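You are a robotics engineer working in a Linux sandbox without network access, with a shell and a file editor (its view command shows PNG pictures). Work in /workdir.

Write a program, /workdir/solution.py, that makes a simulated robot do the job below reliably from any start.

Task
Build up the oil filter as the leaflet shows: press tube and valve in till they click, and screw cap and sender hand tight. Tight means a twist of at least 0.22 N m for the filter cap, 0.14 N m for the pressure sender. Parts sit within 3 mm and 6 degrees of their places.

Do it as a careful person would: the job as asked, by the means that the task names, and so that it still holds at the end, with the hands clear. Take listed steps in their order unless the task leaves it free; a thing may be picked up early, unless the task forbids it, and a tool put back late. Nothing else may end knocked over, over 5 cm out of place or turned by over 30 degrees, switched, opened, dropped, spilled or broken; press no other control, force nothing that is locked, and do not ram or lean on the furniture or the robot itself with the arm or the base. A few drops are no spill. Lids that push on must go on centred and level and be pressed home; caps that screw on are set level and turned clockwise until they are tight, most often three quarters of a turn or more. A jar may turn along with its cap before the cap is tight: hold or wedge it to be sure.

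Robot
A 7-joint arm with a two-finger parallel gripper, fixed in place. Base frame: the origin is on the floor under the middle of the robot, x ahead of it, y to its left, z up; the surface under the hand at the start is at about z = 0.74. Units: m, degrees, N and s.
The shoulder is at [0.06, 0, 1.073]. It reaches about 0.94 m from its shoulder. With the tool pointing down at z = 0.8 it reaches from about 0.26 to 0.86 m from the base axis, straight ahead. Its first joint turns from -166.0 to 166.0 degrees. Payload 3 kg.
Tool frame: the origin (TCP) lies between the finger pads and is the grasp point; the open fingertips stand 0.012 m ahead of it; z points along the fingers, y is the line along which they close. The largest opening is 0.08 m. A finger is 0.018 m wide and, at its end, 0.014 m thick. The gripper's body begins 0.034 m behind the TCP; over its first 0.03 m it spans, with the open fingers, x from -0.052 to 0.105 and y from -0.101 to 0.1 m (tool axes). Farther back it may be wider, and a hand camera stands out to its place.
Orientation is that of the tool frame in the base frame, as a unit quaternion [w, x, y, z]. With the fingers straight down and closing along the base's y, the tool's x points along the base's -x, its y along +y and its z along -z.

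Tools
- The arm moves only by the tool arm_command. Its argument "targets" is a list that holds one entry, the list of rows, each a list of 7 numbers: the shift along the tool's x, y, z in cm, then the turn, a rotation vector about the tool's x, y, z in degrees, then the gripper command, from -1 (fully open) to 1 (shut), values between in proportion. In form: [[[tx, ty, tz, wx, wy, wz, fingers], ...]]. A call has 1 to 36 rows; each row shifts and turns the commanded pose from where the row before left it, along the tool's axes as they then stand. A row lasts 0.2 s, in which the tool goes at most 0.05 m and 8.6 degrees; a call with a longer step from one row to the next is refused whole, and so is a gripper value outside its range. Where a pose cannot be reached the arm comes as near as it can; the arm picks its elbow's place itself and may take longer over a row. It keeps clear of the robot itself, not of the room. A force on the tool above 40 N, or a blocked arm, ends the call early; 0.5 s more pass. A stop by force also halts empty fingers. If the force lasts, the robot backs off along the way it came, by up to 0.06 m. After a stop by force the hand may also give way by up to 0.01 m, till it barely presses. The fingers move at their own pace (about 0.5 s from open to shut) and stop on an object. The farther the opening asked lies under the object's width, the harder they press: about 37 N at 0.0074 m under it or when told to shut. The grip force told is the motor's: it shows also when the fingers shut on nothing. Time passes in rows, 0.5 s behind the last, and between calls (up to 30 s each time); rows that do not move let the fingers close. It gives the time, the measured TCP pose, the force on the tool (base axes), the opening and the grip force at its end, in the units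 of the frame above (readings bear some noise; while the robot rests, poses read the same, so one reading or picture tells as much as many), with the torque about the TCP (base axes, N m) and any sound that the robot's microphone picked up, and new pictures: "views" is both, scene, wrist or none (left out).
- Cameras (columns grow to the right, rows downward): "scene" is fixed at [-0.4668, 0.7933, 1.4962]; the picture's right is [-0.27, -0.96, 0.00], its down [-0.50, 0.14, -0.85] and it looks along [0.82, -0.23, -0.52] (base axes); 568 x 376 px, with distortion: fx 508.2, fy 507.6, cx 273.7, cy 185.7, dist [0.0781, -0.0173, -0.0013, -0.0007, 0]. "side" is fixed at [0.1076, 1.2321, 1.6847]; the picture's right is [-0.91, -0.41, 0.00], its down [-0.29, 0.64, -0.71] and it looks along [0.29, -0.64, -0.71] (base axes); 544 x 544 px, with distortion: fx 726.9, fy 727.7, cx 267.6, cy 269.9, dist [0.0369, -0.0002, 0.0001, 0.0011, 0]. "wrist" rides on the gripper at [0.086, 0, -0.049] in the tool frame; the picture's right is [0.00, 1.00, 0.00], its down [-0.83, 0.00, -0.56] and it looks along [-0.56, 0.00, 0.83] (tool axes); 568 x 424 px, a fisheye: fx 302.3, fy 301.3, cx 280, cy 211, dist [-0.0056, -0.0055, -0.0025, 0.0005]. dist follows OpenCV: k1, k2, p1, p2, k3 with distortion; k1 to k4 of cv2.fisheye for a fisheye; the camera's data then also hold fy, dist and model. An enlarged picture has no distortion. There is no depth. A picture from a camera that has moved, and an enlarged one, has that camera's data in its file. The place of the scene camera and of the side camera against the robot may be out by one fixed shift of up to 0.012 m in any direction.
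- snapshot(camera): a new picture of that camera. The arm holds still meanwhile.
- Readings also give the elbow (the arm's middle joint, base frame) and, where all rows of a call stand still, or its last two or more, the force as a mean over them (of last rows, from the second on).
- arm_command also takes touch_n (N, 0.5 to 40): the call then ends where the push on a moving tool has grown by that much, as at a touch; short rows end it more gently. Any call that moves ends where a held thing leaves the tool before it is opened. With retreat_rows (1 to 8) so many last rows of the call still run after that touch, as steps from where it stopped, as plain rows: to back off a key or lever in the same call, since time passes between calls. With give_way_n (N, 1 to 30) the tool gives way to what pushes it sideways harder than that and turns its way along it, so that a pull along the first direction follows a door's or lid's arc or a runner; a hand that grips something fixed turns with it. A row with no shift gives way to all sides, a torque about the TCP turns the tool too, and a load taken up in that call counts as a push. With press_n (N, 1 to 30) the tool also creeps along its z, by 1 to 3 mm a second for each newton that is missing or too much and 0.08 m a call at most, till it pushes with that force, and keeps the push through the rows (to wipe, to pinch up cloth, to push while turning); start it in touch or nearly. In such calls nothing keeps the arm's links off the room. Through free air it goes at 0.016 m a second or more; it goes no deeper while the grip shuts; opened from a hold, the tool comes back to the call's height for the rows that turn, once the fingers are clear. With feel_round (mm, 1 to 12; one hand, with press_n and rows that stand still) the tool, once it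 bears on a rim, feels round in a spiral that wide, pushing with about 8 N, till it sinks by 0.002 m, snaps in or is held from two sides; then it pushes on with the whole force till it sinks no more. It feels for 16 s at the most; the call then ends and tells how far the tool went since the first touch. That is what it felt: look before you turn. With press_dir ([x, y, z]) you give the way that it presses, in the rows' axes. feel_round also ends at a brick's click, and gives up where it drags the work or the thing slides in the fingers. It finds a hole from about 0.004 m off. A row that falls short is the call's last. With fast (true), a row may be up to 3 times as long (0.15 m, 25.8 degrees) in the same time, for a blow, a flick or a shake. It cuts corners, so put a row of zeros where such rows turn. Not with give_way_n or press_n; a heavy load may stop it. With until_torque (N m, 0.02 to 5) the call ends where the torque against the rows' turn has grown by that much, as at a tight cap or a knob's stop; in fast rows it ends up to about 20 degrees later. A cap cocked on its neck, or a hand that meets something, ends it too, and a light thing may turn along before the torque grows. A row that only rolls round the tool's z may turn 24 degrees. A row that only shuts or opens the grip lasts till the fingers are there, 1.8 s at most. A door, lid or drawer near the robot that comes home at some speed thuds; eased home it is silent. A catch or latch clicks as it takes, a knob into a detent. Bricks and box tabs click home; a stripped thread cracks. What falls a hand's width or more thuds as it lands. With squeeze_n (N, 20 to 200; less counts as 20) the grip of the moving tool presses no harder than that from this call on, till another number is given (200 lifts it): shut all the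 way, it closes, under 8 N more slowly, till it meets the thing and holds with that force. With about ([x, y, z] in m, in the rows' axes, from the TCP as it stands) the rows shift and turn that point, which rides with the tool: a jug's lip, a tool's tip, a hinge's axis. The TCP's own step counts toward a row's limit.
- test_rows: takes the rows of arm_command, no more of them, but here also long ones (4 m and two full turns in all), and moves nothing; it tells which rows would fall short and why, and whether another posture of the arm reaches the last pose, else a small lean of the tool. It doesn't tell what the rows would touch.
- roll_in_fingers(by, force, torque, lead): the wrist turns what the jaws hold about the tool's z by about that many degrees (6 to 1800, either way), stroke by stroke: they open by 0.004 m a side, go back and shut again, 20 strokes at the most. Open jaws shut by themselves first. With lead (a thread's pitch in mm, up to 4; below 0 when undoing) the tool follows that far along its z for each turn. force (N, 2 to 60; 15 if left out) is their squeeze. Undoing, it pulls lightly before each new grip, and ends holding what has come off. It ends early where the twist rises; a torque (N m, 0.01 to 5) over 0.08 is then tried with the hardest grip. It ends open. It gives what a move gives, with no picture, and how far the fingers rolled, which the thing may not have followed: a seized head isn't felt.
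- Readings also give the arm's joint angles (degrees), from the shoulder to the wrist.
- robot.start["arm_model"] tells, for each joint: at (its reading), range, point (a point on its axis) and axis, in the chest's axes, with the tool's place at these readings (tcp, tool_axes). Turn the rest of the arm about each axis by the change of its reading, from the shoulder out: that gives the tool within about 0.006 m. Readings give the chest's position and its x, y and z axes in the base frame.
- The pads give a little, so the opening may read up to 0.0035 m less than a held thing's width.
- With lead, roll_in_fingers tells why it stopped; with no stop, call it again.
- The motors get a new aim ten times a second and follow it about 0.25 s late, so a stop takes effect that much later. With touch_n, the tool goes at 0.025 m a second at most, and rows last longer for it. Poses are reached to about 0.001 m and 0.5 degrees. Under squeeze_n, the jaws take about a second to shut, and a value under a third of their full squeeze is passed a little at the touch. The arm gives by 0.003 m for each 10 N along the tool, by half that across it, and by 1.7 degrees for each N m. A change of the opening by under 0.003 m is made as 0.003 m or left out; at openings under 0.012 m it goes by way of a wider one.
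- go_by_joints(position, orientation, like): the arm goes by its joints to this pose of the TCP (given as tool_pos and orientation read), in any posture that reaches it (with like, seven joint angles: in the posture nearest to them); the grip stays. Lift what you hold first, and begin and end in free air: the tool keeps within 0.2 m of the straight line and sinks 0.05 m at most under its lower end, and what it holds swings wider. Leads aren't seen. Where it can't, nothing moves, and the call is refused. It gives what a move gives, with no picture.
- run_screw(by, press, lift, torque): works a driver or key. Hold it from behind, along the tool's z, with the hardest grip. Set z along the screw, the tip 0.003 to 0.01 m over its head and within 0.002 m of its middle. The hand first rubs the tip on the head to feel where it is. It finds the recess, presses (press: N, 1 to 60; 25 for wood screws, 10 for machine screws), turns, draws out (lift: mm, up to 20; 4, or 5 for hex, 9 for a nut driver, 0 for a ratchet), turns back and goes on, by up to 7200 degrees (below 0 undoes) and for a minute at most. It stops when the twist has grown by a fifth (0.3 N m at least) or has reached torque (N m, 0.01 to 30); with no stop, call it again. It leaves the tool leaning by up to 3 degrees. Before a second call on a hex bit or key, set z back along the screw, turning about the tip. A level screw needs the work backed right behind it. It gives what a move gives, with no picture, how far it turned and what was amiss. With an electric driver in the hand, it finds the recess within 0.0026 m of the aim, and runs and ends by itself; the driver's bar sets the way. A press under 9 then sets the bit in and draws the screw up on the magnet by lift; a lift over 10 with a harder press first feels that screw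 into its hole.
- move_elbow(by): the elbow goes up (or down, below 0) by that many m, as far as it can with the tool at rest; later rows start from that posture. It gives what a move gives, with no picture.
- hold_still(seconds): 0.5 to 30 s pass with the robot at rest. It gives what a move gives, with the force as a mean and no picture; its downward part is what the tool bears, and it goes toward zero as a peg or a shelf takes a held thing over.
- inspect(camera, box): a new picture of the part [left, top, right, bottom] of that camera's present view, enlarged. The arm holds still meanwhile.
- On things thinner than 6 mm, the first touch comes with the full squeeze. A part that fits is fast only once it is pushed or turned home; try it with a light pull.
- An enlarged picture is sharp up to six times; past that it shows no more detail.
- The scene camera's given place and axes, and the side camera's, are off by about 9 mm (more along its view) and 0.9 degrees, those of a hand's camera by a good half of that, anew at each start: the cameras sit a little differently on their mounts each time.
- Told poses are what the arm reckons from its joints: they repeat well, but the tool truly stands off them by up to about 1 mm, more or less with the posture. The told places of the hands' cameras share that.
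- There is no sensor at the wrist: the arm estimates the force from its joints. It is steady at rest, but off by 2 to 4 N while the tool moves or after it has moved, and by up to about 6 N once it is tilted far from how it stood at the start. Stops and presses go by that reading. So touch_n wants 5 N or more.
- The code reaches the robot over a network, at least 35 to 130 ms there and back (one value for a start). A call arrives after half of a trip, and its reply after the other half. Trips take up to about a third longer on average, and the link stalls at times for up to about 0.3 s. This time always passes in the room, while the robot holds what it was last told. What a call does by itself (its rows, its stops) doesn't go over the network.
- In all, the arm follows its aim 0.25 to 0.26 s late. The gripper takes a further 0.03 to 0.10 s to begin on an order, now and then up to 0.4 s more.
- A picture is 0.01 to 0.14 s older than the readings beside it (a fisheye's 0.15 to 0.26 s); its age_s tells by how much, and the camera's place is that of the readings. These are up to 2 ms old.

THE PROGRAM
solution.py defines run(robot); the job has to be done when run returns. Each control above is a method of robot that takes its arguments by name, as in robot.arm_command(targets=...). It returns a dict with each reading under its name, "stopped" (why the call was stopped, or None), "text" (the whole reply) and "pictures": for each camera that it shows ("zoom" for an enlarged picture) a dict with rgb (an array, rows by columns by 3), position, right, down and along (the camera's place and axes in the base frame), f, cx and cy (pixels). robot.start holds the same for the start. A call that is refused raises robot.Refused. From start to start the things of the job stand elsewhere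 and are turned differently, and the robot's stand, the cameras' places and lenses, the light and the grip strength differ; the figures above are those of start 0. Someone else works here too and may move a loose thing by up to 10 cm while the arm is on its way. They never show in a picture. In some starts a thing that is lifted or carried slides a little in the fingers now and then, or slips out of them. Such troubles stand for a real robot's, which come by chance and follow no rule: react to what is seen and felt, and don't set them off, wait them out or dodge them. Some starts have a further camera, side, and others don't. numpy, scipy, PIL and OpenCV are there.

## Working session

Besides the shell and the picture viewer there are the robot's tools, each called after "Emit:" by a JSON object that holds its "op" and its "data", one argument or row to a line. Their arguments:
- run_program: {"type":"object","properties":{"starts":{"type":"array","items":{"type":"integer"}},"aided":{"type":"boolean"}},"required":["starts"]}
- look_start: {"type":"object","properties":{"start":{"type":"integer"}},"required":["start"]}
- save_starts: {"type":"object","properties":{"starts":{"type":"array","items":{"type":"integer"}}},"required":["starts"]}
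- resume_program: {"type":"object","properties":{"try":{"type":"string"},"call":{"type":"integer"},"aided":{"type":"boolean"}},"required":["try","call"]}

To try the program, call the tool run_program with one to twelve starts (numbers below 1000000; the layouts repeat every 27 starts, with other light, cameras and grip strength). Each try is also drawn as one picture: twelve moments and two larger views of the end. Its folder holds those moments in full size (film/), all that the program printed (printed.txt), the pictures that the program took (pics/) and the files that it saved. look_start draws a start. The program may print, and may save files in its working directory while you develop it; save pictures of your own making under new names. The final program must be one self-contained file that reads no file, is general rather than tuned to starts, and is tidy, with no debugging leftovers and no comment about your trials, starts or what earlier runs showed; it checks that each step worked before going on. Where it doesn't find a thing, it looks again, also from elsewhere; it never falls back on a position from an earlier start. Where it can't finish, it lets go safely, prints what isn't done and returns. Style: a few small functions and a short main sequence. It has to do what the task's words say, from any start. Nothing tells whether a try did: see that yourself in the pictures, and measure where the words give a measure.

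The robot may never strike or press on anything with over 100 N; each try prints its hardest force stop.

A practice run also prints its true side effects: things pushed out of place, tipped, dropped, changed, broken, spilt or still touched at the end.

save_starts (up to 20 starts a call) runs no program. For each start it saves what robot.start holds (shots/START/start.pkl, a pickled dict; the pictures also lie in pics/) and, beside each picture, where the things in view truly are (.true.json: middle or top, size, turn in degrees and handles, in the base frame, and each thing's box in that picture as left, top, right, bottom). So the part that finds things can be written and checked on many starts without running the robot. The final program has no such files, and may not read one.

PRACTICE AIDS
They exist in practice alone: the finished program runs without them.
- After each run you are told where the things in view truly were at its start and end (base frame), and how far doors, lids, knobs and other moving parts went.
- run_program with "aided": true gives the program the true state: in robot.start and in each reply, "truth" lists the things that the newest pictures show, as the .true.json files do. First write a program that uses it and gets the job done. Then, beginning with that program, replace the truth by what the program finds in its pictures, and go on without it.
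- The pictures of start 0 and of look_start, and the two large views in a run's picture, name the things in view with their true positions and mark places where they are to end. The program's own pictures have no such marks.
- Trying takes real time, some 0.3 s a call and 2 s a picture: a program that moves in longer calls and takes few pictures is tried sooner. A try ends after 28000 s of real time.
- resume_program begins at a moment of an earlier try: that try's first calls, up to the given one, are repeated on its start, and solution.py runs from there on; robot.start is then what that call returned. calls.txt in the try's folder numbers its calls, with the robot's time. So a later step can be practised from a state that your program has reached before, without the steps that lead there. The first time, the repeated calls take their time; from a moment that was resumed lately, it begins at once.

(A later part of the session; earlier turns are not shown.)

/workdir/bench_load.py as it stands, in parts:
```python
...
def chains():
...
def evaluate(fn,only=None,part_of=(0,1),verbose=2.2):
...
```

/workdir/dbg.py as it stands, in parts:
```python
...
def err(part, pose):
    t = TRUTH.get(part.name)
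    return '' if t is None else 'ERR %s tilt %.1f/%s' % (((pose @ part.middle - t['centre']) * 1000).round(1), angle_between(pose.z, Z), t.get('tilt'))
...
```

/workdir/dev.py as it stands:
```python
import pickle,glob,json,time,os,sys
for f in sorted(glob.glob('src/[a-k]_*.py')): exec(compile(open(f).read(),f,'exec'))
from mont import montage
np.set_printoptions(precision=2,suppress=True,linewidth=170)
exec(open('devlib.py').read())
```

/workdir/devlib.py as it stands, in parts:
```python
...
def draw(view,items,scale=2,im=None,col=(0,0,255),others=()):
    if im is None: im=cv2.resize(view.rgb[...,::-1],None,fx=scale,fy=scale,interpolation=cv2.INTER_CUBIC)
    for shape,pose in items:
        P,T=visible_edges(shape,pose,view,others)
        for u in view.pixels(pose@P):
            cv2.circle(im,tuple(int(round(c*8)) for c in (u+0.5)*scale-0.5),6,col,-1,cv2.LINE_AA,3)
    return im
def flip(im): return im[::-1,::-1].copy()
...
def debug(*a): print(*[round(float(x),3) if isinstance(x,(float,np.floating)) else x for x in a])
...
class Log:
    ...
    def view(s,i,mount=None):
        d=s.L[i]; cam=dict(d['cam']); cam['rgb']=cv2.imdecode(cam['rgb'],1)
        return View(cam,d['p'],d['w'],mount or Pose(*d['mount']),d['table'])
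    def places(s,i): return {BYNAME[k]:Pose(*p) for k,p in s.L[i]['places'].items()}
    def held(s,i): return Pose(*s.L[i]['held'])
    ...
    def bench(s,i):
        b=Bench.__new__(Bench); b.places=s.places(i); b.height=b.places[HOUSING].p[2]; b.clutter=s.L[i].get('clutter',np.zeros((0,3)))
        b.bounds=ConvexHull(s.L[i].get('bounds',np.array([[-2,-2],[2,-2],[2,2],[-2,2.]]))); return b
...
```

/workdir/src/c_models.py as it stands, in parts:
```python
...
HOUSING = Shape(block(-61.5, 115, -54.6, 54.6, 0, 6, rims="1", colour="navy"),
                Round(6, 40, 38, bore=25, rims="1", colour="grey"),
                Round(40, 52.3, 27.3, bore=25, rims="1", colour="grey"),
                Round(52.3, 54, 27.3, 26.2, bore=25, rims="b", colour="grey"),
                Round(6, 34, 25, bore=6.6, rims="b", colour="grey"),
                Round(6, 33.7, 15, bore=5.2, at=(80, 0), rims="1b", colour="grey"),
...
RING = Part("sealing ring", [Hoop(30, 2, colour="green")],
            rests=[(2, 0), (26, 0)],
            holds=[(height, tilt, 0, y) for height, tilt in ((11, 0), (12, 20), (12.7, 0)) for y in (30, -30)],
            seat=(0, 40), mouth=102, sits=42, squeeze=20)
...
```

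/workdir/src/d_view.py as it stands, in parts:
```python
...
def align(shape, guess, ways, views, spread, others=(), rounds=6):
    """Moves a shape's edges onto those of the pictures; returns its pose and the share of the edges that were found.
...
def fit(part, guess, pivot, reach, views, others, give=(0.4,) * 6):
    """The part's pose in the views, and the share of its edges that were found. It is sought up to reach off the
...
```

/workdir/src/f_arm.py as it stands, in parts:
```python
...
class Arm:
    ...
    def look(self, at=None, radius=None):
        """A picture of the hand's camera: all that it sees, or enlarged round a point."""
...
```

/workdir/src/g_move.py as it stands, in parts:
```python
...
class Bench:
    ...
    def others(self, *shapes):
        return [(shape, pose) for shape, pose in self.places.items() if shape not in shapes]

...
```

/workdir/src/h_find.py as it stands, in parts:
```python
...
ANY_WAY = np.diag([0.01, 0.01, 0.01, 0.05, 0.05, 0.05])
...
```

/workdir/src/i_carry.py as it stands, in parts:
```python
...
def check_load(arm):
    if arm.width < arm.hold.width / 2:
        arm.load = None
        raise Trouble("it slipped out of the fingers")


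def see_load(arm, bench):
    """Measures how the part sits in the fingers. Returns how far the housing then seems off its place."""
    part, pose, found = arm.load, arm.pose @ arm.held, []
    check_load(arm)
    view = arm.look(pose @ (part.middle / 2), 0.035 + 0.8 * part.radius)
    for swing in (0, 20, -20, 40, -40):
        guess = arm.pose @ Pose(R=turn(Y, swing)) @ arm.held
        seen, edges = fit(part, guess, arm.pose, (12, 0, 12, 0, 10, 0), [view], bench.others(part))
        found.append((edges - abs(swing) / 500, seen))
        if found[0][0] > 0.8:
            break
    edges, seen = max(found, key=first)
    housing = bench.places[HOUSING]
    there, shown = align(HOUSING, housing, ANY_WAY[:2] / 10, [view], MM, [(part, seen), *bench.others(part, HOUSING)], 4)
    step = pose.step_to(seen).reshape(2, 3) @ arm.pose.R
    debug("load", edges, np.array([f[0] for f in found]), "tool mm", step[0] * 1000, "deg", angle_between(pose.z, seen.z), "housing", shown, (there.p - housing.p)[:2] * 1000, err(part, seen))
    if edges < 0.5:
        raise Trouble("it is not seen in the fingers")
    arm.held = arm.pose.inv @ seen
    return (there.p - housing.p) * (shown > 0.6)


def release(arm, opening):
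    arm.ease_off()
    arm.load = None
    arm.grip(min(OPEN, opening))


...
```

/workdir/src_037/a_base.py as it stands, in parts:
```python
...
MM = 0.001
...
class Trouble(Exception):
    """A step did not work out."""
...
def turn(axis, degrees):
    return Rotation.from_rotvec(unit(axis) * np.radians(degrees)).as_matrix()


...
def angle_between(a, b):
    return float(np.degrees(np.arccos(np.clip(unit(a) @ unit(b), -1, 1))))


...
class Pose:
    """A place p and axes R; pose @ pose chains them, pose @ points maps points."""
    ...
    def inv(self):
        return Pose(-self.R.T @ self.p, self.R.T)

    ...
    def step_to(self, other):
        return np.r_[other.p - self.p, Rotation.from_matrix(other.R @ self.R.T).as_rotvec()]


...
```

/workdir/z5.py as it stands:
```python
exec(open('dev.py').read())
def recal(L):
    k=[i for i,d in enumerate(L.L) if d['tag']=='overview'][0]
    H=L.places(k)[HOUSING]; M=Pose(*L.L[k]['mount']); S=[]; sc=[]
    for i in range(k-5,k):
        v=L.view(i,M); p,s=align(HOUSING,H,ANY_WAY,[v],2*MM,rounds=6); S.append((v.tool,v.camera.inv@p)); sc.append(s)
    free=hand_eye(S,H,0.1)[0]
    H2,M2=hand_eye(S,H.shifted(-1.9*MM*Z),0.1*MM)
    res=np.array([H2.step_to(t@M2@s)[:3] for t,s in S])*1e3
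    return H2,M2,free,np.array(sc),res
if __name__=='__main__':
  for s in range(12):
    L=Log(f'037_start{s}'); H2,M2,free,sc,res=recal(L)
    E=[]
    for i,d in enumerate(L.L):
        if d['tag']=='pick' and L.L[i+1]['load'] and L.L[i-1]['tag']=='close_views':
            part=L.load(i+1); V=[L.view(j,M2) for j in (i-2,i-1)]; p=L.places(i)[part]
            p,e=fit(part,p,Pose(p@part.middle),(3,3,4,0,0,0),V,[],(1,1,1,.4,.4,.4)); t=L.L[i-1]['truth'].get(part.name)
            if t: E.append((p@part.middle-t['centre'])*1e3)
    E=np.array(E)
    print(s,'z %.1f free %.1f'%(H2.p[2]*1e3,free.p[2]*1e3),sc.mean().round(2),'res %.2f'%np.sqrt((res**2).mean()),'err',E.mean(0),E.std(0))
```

```bash
cd /workdir && cat > bl1.py <<'E'
exec(open('bench_load.py').read())
def fn(part,v,held,b):
    found=[]
    pose=v.tool@held
    seen,edges=fit(part,pose,v.tool,(2,2,2,0,3,0),[v],b.others(part)); found.append((edges+0.08,seen))
    for swing in (0,20,-20,40,-40):
        guess=v.tool@Pose(R=turn(Y,swing))@held
        seen,edges=fit(part,guess,v.tool,(12,2,12,0,10,0),[v],b.others(part))
        found.append((edges-abs(swing)/500,seen))
        if max(f[0] for f in found)>0.85: break
    return max(found,key=first)[1],np.array([f[0] for f in found])
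evaluate(fn,part_of=(int(sys.argv[1]),2))
E
(OMP_NUM_THREADS=1 python bl1.py 0 > v/bl0.txt 2>&1 & OMP_NUM_THREADS=1 python bl1.py 1 > v/bl1.txt 2>&1; wait); cat v/bl0.txt v/bl1.txt
```

```text
041_start12 58 g ring before [2.8 0.8 0.5] after [ 2.9 -1.6 -0.9] tilt 2/1 [0.96 0.88]
041_start12 59 g ring before [ 2.6 -2.4 -1.3] after [ 3.6 -3.  -1.8] tilt 1/1 [0.95 0.87]
041_start12 60 g ring before [ 3.7 -3.1 -1.9] after [ 2.3 -2.4 -1.1] tilt 0/0 [0.95 0.81]
041_start12 87 sender before [ 1.8 -0.4  1.9] after [ 1.8 -0.4  1.8] tilt 0/3 [0.95 0.87]
041_start18 46 e tube before [ 1.3 -0.6  1.9] after [ 1.4 -0.6  1.8] tilt 2/2 [1.01 0.93]
041_start33 59  valve before [-0.2 -0.4  2.2] after [-0.2 -0.3  2.3] tilt 0/3 [0.95 0.87]
centre tube 30 med 1.31 p90 1.86 max 2.4 tilt p90 0.7 max 0.8
filter element 24 med 1.06 p90 1.90 max 2.0 tilt p90 0.6 max 0.8
bypass valve 22 med 1.39 p90 2.07 max 2.3 tilt p90 2.8 max 3.8
sealing ring 13 med 1.28 p90 3.50 max 5.0 tilt p90 0.8 max 0.9
filter cap 11 med 0.80 p90 1.08 max 1.6 tilt p90 0.4 max 0.6
pressure sender 9 med 0.97 p90 2.09 max 2.6 tilt p90 2.0 max 2.7
037_start7 53  valve before [-0.4  1.6  0. ] after [-1.6  1.2  1.1] tilt 0/0 [0.97 0.89]
037_start7 54  valve before [-1.8  1.   1.4] after [-2.   1.   1.5] tilt 2/2 [0.95 0.87]
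centre tube 24 med 0.97 p90 1.55 max 2.0 tilt p90 0.9 max 0.9
filter element 24 med 1.22 p90 1.62 max 2.0 tilt p90 0.6 max 0.7
bypass valve 24 med 1.46 p90 2.13 max 2.7 tilt p90 2.9 max 3.2
sealing ring 12 med 1.06 p90 1.55 max 1.7 tilt p90 1.7 max 1.8
filter cap 12 med 1.15 p90 1.72 max 1.9 tilt p90 2.4 max 2.7
pressure sender 12 med 0.93 p90 1.43 max 1.5 tilt p90 0.9 max 1.0
```

```bash
cd /workdir && cat > bl2.py <<'E'
exec(open('bench_load.py').read())
C=chains()
c=[c for c in C['runs/041_start12'] if c[0]['load']=='sealing ring'][0]
L=Log.__new__(Log); L.L=c; held=L.held(0); ims=[]
for j,d in enumerate(c):
    v=L.view(j); b=L.bench(j); T=d['truth'][RING.name]
    seen,e=fit(RING,v.tool@held,v.tool,(2,2,2,0,3,0),[v],b.others(RING)); held=v.tool.inv@seen
    tr=Pose(np.array(T['centre'])-seen.R@RING.middle,seen.R)
    im=draw(v,[(RING,seen)],1,others=b.others(RING)); im=draw(v,[(RING,tr)],1,im,col=(255,0,255),others=b.others(RING))
    print(im.shape,e,T)
    ims.append(flip(im)); ims.append(flip(v.rgb[...,::-1]))
cv2.imwrite('v/a.png',np.vstack([np.hstack([cv2.resize(i,(640,480)) for i in ims[k:k+2]]) for k in (0,2,4)]))
E
python bl2.py; grep -n "load\|=====\|clings\|seat" runs/041_start12/debug.txt | sed -n 1,200p | grep -A12 "ring" | head -40
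```

```text
(568, 568, 3) 0.8776978417266187 {'name': 'sealing ring', 'centre': [0.443, 0.488, 0.875], 'size': [0.064, 0.064, 0.004], 'yaw': -76.0, 'tilt': 1, 'foot_top_z': [0.872, 0.878]}
(568, 568, 3) 0.8705035971223022 {'name': 'sealing ring', 'centre': [0.443, 0.491, 0.874], 'size': [0.064, 0.064, 0.004], 'yaw': -76.0, 'tilt': 1, 'foot_top_z': [0.872, 0.877]}
(568, 568, 3) 0.872 {'name': 'sealing ring', 'centre': [0.445, 0.491, 0.849], 'size': [0.064, 0.064, 0.004], 'yaw': -76.0, 'tilt': 0, 'foot_top_z': [0.847, 0.852]}
100:===== sealing ring set_in None t 689.585
122:  [pic 58 see_load]load 0.755 [0.76 0.48 0.37 0.26 0.17] tool mm [-2.29 -0.48 -0.16] deg 1.365 housing 0.865 [ 0.71 -0.02] ERR [ 0.1  0.4 -0.5] tilt 1.2/1
123:  [pic 59 see_load]load 0.818 [0.82] tool mm [ 1.01 -0.87 -0.25] deg 0.889 housing 0.894 [0.5  0.14] ERR [-1.7  0.1 -0.1] tilt 0.9/1
124:  [pic 60 see_load]load 0.816 [0.82] tool mm [ 0.78 -0.76 -0.49] deg 0.294 housing 0.896 [0.19 0.06] ERR [-3.   0.4  0.2] tilt 0.2/0
125:  [pic 61 drop_ring]clings 0.01
127:  [pic 62 close_views]  [pic 63 close_views]seat sealing ring 0.92 0.62 [ 2.01 -0.92  8.89] 15.917 ERR [-0.4  0.4 -0.4] tilt 15.9/17 -31.58
128:===== sealing ring wipe_down [ 2.75 17.59] t 895.589
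133:  [pic 64 close_views]  [pic 65 close_views]seat sealing ring 0.948 0.598 [-0.42  0.38  0.32] 0.827 ERR [ 0.2 -0.3  0. ] tilt 0.8/0 -42.522
135:===== filter cap set_in None t 933.361
145:  [pic 72 see_load]load 0.962 [0.96] tool mm [-0.35  0.41 -0.18] deg 0.265 housing 0.661 [ 1.24 -0.6 ] ERR [-0.8  0.3 -0.4] tilt 0.4/0
146:  [pic 73 see_load]load 0.955 [0.95] tool mm [ 0.02  0.12 -0.01] deg 0.125 housing 0.628 [ 0.16 -0.29] ERR [-0.9  0.2 -0.1] tilt 0.3/0
147:  [pic 74 see_load]load 0.955 [0.96] tool mm [-0.05 -0.09 -0.05] deg 0.129 housing 0.402 [ 0.13 -0.04] ERR [-0.2  0.1 -0.2] tilt 0.4/0
150:  [pic 75 close_views]  [pic 76 close_views]seat filter cap 0.899 0.621 [-0.28  0.13  8.03] 0.403 ERR [-0.7 -0.5 -0.8] tilt 0.4/0 -29.537
151:===== filter cap screw [0.63 8.12] t 1057.284
161:  [pic 77 close_views]  [pic 78 close_views]seat filter cap 0.835 0.651 [ 0.16  0.37 -0.53] 0.365 ERR [-0.2 -0.3 -0.3] tilt 0.4/0 -126.067
163:===== pressure sender set_in None t 1227.972
171:  [pic 85 see_load]load 0.903 [0.9] tool mm [ 1.72 -1.07  2.33] deg 3.874 housing 0.815 [0.76 0.36] ERR [-1.3 -0.2  1.5] tilt 3.9/2
172:  [pic 86 see_load]load 0.894 [0.89] tool mm [0.14 0.13 0.65] deg 0.809 housing 0.925 [-0.38  0.41] ERR [-1.4 -0.   1.4] tilt 0.8/2
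173:  [pic 87 see_load]load 0.861 [0.86] tool mm [-0.02 -0.07 -0.1 ] deg 0.155 housing 0.936 [0.13 0.26] ERR [-2.1  0.7  1.2] tilt 0.3/3
178:  [pic 88 close_views]  [pic 89 close_views]seat pressure sender 0.922 0.774 [-0.03  0.52  6.4 ] 0.279 ERR [-0.1  0.  -0.4] tilt 0.3/0 -62.799
```

View /workdir/v/a.png

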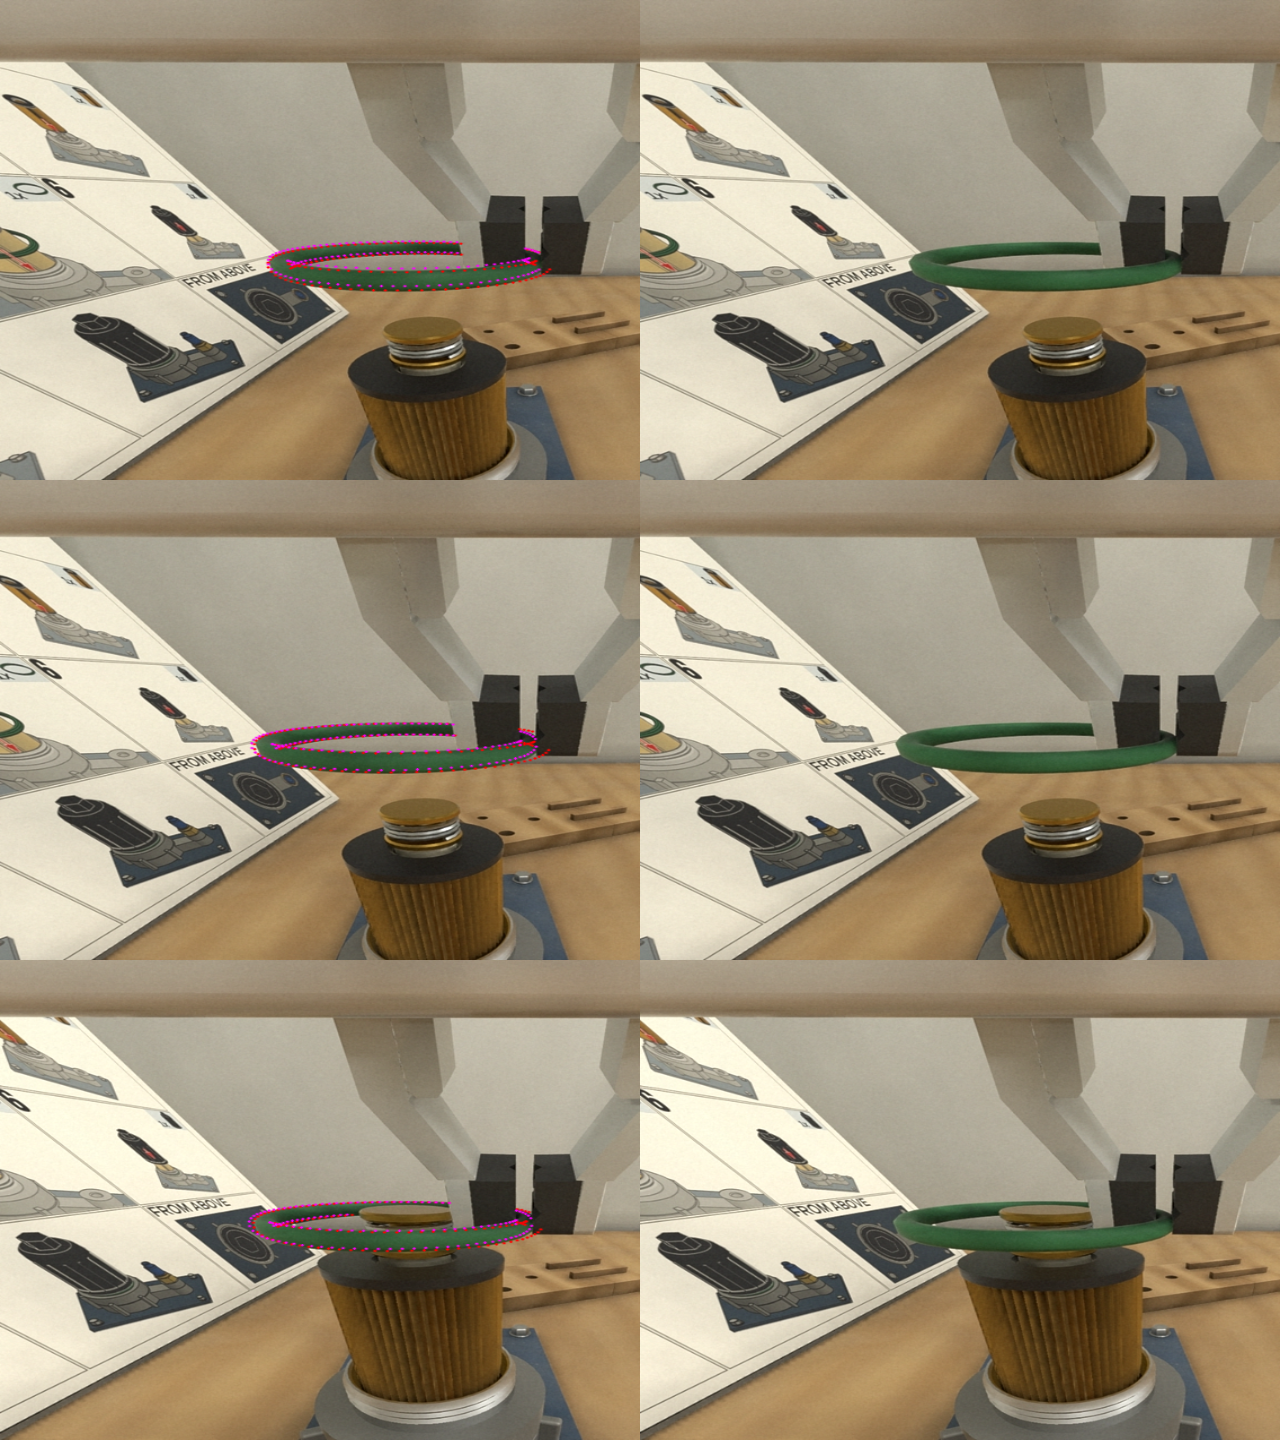

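```bash
cd /workdir && cat > bl1.py <<'E'
exec(open('bench_load.py').read())
var=sys.argv[1]
def fn(part,v,held,b):
    found=[]
    pose=v.tool@held
    ry=2*(var=='b' and part is not RING)
    give=(0.4,0.15,0.4,0.4,0.4,0.4)
    seen,edges=fit(part,pose,v.tool,(2,ry,2,0,3,0),[v],b.others(part),give); found.append((edges+0.08,seen))
    for swing in (0,20,-20,40,-40):
        guess=v.tool@Pose(R=turn(Y,swing))@held
        seen,edges=fit(part,guess,v.tool,(12,ry,12,0,10,0),[v],b.others(part),give)
        found.append((edges-abs(swing)/500,seen))
        if max(f[0] for f in found)>0.85: break
    return max(found,key=first)[1],np.array([f[0] for f in found])
evaluate(fn)
E
(OMP_NUM_THREADS=1 python bl1.py a > v/bl0.txt 2>&1 & OMP_NUM_THREADS=1 python bl1.py b > v/bl1.txt 2>&1; wait); cat v/bl0.txt; echo; cat v/bl1.txt
```

```text
037_start0 43 g ring before [-0.2 -1.2  0.4] after [-0.7 -0.8  2.1] tilt 1/0 [0.94 0.86]
037_start1 92 sender before [1.  0.5 0.4] after [ 1.6  0.2 -0.8] tilt 4/0 [0.85 0.77]
037_start3 72 er cap before [-0.6  0.8 -1. ] after [ 3.3  0.8 -2.2] tilt 1/0 [0.75 0.68 0.42 0.37 0.3  0.19]
037_start3 73 er cap before [ 3.   1.2 -1.6] after [ 3.2  1.2 -1.8] tilt 3/4 [0.73 0.66 0.45 0.38 0.43 0.23]
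037_start7 53  valve before [-0.4  1.6  0. ] after [-1.6  1.2  1.1] tilt 0/0 [0.94 0.86]
037_start7 54  valve before [-1.8  1.1  1.4] after [-2.   1.   1.5] tilt 2/2 [0.95 0.87]
041_start12 87 sender before [ 1.8 -0.4  1.9] after [ 1.8 -0.4  1.8] tilt 0/3 [0.94 0.86]
041_start14 35  valve before [ 2.7 -0.5 -1. ] after [ 3.1 -0.7 -0.9] tilt 1/0 [0.86 0.78]
041_start14 36  valve before [ 3.2 -0.3 -0.5] after [ 2.9 -0.5 -0.2] tilt 6/8 [0.87 0.79]
041_start14 37  valve before [ 2.8 -0.6 -1.1] after [ 2.9 -0.7 -1.1] tilt 5/7 [0.96 0.88]
041_start18 33 e tube before [1.5 0.5 1.2] after [-0.5 -0.5  2.2] tilt 2/0 [0.85 0.75]
041_start18 46 e tube before [ 1.1 -0.6  1.9] after [ 1.3 -0.6  1.8] tilt 2/2 [1.01 0.93]
041_start18 120 e tube before [-2.1 -0.   5.1] after [-1.4 -0.5  2.5] tilt 3/0 [0.87 0.79]
041_start19 56  valve before [ 2.7  0.8 -0.2] after [ 5.2  0.  -0.4] tilt 5/0 [0.78 0.7  0.55 0.71 0.54 0.47]
041_start19 57  valve before [ 4.3  0.2 -0.8] after [ 3.  -0.3 -0.2] tilt 1/4 [1.01 0.93]
041_start33 46 lement before [1.6 0.3 0.6] after [-2.1  0.3  2.8] tilt 2/0 [0.82 0.74 0.47 0.48 0.26 0.46]
041_start33 47 lement before [-2.5  0.1  2.8] after [-2.6  0.1  2.8] tilt 0/1 [0.82 0.74 0.56 0.45 0.29 0.37]
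041_start33 48 lement before [-2.5  0.4  3.1] after [-2.5  0.4  3.2] tilt 0/1 [0.8  0.72 0.57 0.6  0.39 0.44]
041_start33 59  valve before [-0.1 -0.3  2.2] after [-0.1 -0.3  2.2] tilt 0/3 [0.93 0.85]
centre tube 54 med 1.06 p90 1.99 max 2.9 tilt p90 0.9 max 2.7
filter element 48 med 1.20 p90 1.85 max 4.1 tilt p90 0.7 max 1.5
bypass valve 46 med 1.49 p90 2.80 max 5.2 tilt p90 3.0 max 4.5
sealing ring 25 med 1.24 p90 1.68 max 2.4 tilt p90 1.4 max 1.9
filter cap 23 med 1.04 p90 1.74 max 4.0 tilt p90 0.8 max 1.2
pressure sender 21 med 1.02 p90 1.97 max 2.6 tilt p90 3.3 max 4.2

037_start0 43 g ring before [-0.2 -1.2  0.4] after [-0.7 -0.8  2.1] tilt 1/0 [0.94 0.86]
037_start7 53  valve before [-0.4  1.6  0. ] after [-1.6  1.2  1.1] tilt 0/0 [0.94 0.86]
037_start7 54  valve before [-1.8  1.1  1.4] after [-2.   1.   1.5] tilt 2/2 [0.95 0.87]
041_start12 87 sender before [ 1.8 -0.4  1.9] after [ 1.8 -0.4  1.8] tilt 0/3 [0.94 0.86]
041_start18 46 e tube before [ 1.3 -0.6  1.8] after [ 1.4 -0.6  1.8] tilt 2/2 [1.02 0.94]
041_start33 59  valve before [-0.1 -0.3  2.2] after [-0.1 -0.3  2.2] tilt 0/3 [0.93 0.85]
centre tube 54 med 1.06 p90 1.85 max 2.4 tilt p90 0.9 max 0.9
filter element 48 med 1.20 p90 1.81 max 2.0 tilt p90 0.6 max 0.8
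bypass valve 46 med 1.38 p90 2.12 max 2.7 tilt p90 2.9 max 3.9
sealing ring 25 med 1.24 p90 1.68 max 2.4 tilt p90 1.4 max 1.9
filter cap 23 med 0.96 p90 1.43 max 1.7 tilt p90 0.8 max 2.6
pressure sender 21 med 0.97 p90 1.97 max 2.6 tilt p90 1.2 max 2.7
```

```bash
cd /workdir && cat > bl1.py <<'E'
exec(open('bench_load.py').read())
var=sys.argv[1]
def fn(part,v,held,b):
    found=[]
    ry={'c':2,'d':1}[var]
    give=(0.4,0.15,0.4,0.4,0.4,0.4)
    for swing in (0,20,-20,40,-40):
        guess=v.tool@Pose(R=turn(Y,swing))@held
        seen,edges=fit(part,guess,v.tool,(12,ry,12,0,10,0),[v],b.others(part),give)
        found.append((edges-abs(swing)/500,seen))
        if max(f[0] for f in found)>0.8: break
    return max(found,key=first)[1],np.array([f[0] for f in found])
evaluate(fn)
E
(OMP_NUM_THREADS=1 python bl1.py c > v/bl0.txt 2>&1 & OMP_NUM_THREADS=1 python bl1.py d > v/bl1.txt 2>&1; wait); cat v/bl0.txt; echo; cat v/bl1.txt
```

```text
037_start7 53  valve before [-0.4  1.6  0. ] after [-1.6  1.2  1.1] tilt 0/0 [0.86]
037_start7 54  valve before [-1.8  1.1  1.4] after [-2.   1.   1.5] tilt 2/2 [0.87]
041_start12 58 g ring before [2.8 0.8 0.5] after [ 2.5 -1.2 -0.6] tilt 2/1 [0.89]
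041_start12 59 g ring before [ 2.1 -2.  -1. ] after [ 2.3 -2.1 -1. ] tilt 1/1 [0.9]
041_start12 60 g ring before [ 2.4 -2.1 -1.1] after [ 2.4 -2.3 -1.1] tilt 0/0 [0.86]
041_start12 87 sender before [ 1.8 -0.4  1.9] after [ 1.8 -0.4  1.8] tilt 0/3 [0.86]
041_start14 35  valve before [ 2.7 -0.5 -1. ] after [-1.9 -1.4  2.3] tilt 1/0 [0.87]
041_start14 36  valve before [-1.8 -1.   2.7] after [-2.2 -1.1  3.8] tilt 1/8 [0.77 0.6  0.83]
041_start14 37  valve before [-2.2 -1.2  2.9] after [-2.  -1.2  2.6] tilt 1/7 [0.85]
041_start18 46 e tube before [ 1.3 -0.6  1.8] after [ 1.4 -0.6  1.8] tilt 2/2 [0.94]
041_start33 59  valve before [-0.1 -0.3  2.2] after [-0.1 -0.3  2.2] tilt 0/3 [0.85]
centre tube 54 med 1.06 p90 1.85 max 2.4 tilt p90 0.9 max 0.9
filter element 48 med 1.20 p90 1.81 max 2.0 tilt p90 0.6 max 0.8
bypass valve 46 med 1.40 p90 2.28 max 4.5 tilt p90 2.9 max 6.6
sealing ring 25 med 1.16 p90 2.40 max 3.5 tilt p90 0.9 max 1.8
filter cap 23 med 0.96 p90 1.43 max 1.7 tilt p90 0.8 max 2.6
pressure sender 21 med 0.97 p90 1.97 max 2.6 tilt p90 1.2 max 2.7

037_start7 53  valve before [-0.4  1.6  0. ] after [-1.6  1.2  1.1] tilt 0/0 [0.86]
037_start7 54  valve before [-1.8  1.1  1.4] after [-2.   1.   1.5] tilt 2/2 [0.87]
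041_start12 58 g ring before [2.8 0.8 0.5] after [ 2.5 -1.2 -0.6] tilt 2/1 [0.89]
041_start12 59 g ring before [ 2.1 -2.  -1. ] after [ 2.3 -2.1 -1. ] tilt 1/1 [0.9]
041_start12 87 sender before [ 1.8 -0.4  1.9] after [ 1.8 -0.4  1.8] tilt 0/3 [0.86]
041_start14 35  valve before [ 2.7 -0.5 -1. ] after [-1.9 -1.4  2.3] tilt 1/0 [0.87]
041_start14 36  valve before [-1.8 -1.   2.7] after [-2.2 -1.1  3.8] tilt 1/8 [0.77 0.6  0.83]
041_start14 37  valve before [-2.2 -1.2  2.9] after [-2.  -1.2  2.6] tilt 1/7 [0.85]
041_start18 46 e tube before [ 1.3 -0.6  1.8] after [ 1.4 -0.6  1.8] tilt 2/2 [0.94]
041_start33 59  valve before [-0.1 -0.3  2.2] after [-0.1 -0.3  2.2] tilt 0/3 [0.85]
centre tube 54 med 1.06 p90 1.85 max 2.4 tilt p90 0.9 max 0.9
filter element 48 med 1.20 p90 1.81 max 2.0 tilt p90 0.6 max 0.8
bypass valve 46 med 1.40 p90 2.28 max 4.5 tilt p90 2.9 max 6.6
sealing ring 25 med 1.16 p90 1.73 max 3.3 tilt p90 0.9 max 1.8
filter cap 23 med 0.96 p90 1.43 max 1.7 tilt p90 0.8 max 2.6
pressure sender 21 med 0.97 p90 1.97 max 2.6 tilt p90 1.2 max 2.7
```

```bash
cd /workdir && python - <<'E'
s=open('src/i_carry.py').read()
a=s.index('def see_load'); b=s.index('def release')
s=s[:a]+'''def see_load(arm, bench):
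    """Measures how the part sits in the fingers: near where it was, or else slid or swung between the pads.
    Returns how far the housing then seems off its place."""
    part, found = arm.load, []
    check_load(arm)
    view = arm.look(arm.pose @ arm.held @ (part.middle / 2), 0.035 + 0.8 * part.radius)
    for slide, swing in ((2, 0), (12, 0), (12, 20), (12, -20), (12, 40), (12, -40)):
        guess, reach = arm.pose @ Pose(R=turn(Y, swing)) @ arm.held, (slide, 2 * (part is not RING), slide, 0, min(slide + 1, 10), 0)
        seen, edges = fit(part, guess, arm.pose, reach, [view], bench.others(part), (0.4, 0.15, 0.4, 0.4, 0.4, 0.4))
        found.append((edges - 0.008 * slide - 0.002 * abs(swing), seen))
        if len(found) > 1 and max(map(first, found)) > 0.75:
            break
    merit, seen = max(found, key=first)
    housing = bench.places[HOUSING]
    there, shown = align(HOUSING, housing, ANY_WAY[:2] / 10, [view], MM, [(part, seen), *bench.others(part, HOUSING)], 4)
    debug("load", merit, np.array([f[0] for f in found]), "tool mm", (arm.pose @ arm.held).step_to(seen)[:3] @ arm.pose.R * 1000, "deg", angle_between((arm.pose @ arm.held).z, seen.z), "housing", shown, (there.p - housing.p)[:2] * 1000, err(part, seen))
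    if merit < 0.42:
        raise Trouble("it is not seen in the fingers")
    arm.held = arm.pose.inv @ seen
    return (there.p - housing.p) * (shown > 0.6)


'''+s[b:]
open('src/i_carry.py','w').write(s)
E
grep -n -B12 -A8 "STOP" runs/041_start18/debug.txt | sed -n 1,70p | cut -c1-220; awk '$0 ~ /9[5-9]\.[0-9]|10[0-3]\.[0-9]/' runs/041_start18/calls.txt | head -20 | cut -c1-250; cat z7.py
```

```text
16-survey sealing ring (1.82, 0, array([569., 338., 765.]))
17-survey pressure sender (1.6, 96, array([516., 437., 750.])) (1.17, 96, array([522., 423., 750.]))
18-survey bypass valve (1.61, 0, array([461., 675., 750.])) (1.14, 90, array([463., 674., 750.]))
19-board [0.91, 0.67, 0.57, 0.56, 0.54, 0.53] 49.79
20-  [pic 10 close_views]  [pic 11 close_views]  cand pressure sender 0.819 0.936 95.859 96.0
21-  cand pressure sender 0.559 0.385 95.775 96.0
22-measure pressure sender (1.76, 96) (0.94, 96) [515.56 436.86 750.3 ] ERR [-0.4 -1.1 -0.7] tilt 96.0/96
23-aside pressure sender 0
24-  [pic 12 close_views]  [pic 13 close_views]  cand pressure sender 0.838 0.933 95.779 96.0
25-  cand pressure sender 0.535 0.376 96.467 96.0
26-measure pressure sender (1.77, 96) (0.91, 96) [515.53 436.84 750.3 ] ERR [-0.5 -1.2 -0.7] tilt 96.0/96
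27-drag pressure sender 1.0 [-0.06 -0.06 -0.  ]
28:  STOP stopped in row 1: the force on the tool passed its limit at 40 N (the readings are from after the stop); the c t 99.1 [1.4 0.6 0. ]
29-  [pic 14 overview]  [pic 15 overview]  [pic 16 overview]survey filter cap (1.51, 90, array([331., 419., 772.])) (1.21, 90, array([324., 433., 772.]))
30-survey filter element (1.72, 0, array([598., 609., 770.])) (0.89, 90, array([590., 602., 762.]))
31-survey centre tube (1.61, 0, array([614., 429., 782.])) (1.18, 90, array([642., 422., 764.]))
32-survey sealing ring (1.8, 0, array([571., 337., 757.])) (1.73, 0, array([569., 338., 765.]))
33-survey pressure sender (1.62, 96, array([517., 437., 750.])) (1.11, 96, array([520., 425., 750.]))
34-survey bypass valve (1.63, 0, array([461., 676., 750.])) (1.17, 90, array([461., 675., 750.]))
35-board [0.91, 0.67, 0.57, 0.57, 0.51, 0.5] 49.738
36-  [pic 17 close_views]  [pic 18 close_views]  cand pressure sender 0.845 0.904 95.879 96.0
38 96.2 s arm_command
39 98.4 s arm_command
40 99.1 s arm_command
41 100.7 s arm_command
42 102.3 s arm_command
104 295.8 s arm_command
105 298.7 s arm_command
146 395.6 s arm_command
147 397.2 s arm_command
148 398.4 s arm_command
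196 496.9 s go_by_joints
197 497.0 s inspect
239 595.8 s go_by_joints
240 596.0 s snapshot
241 597.8 s go_by_joints
242 597.9 s snapshot
323 795.5 s go_by_joints
324 795.6 s snapshot
325 797.7 s go_by_joints
326 797.8 s snapshot
# offline: seat checks on the logs of 037, with the next part as a negative
exec(open('dev.py').read())
class LA:
    def grip(s,o): pass
for s in [int(a) for a in sys.argv[1:]]:
    L=Log(f'037_start{s}'); ii=[i for i,d in enumerate(L.L) if d['by']=='height_over_seat'][::2]
    names=re.findall(r'\]seat (\w+ \w+)',open(L.path+'/debug.txt').read()) if (re:=__import__('re')) else 0
    for i,n in list(zip(ii,names))[:9]:
        V=[L.view(i),L.view(i+1)]; close_views=lambda *a:V
        k=PARTS.index(BYNAME[n])
        for part in PARTS[k:k+2]:
            if part is SENDER and k<5: continue
            T=L.L[i+1]['truth'].get(part.name); err=lambda part,pose:'' if T is None else 'E%s/%s'%(((pose@part.middle-T['centre'])*1e3).round(0),T.get('tilt'))
            out=[]; debug=lambda *a:out.append('%.2f %.2f %s %.0f b%.0f %s'%(a[2],a[3],a[4].round(0),a[5],a[7],a[6] if part is PARTS[k] else ''))
            t=time.time(); r=see_on_seat(LA(),L.bench(i),part)
            print(s,i,'+' if part is PARTS[k] else ' -',part.name[-6:],r and np.array(r)*1e3,' | '.join(out),'%.0fs'%(time.time()-t))
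```

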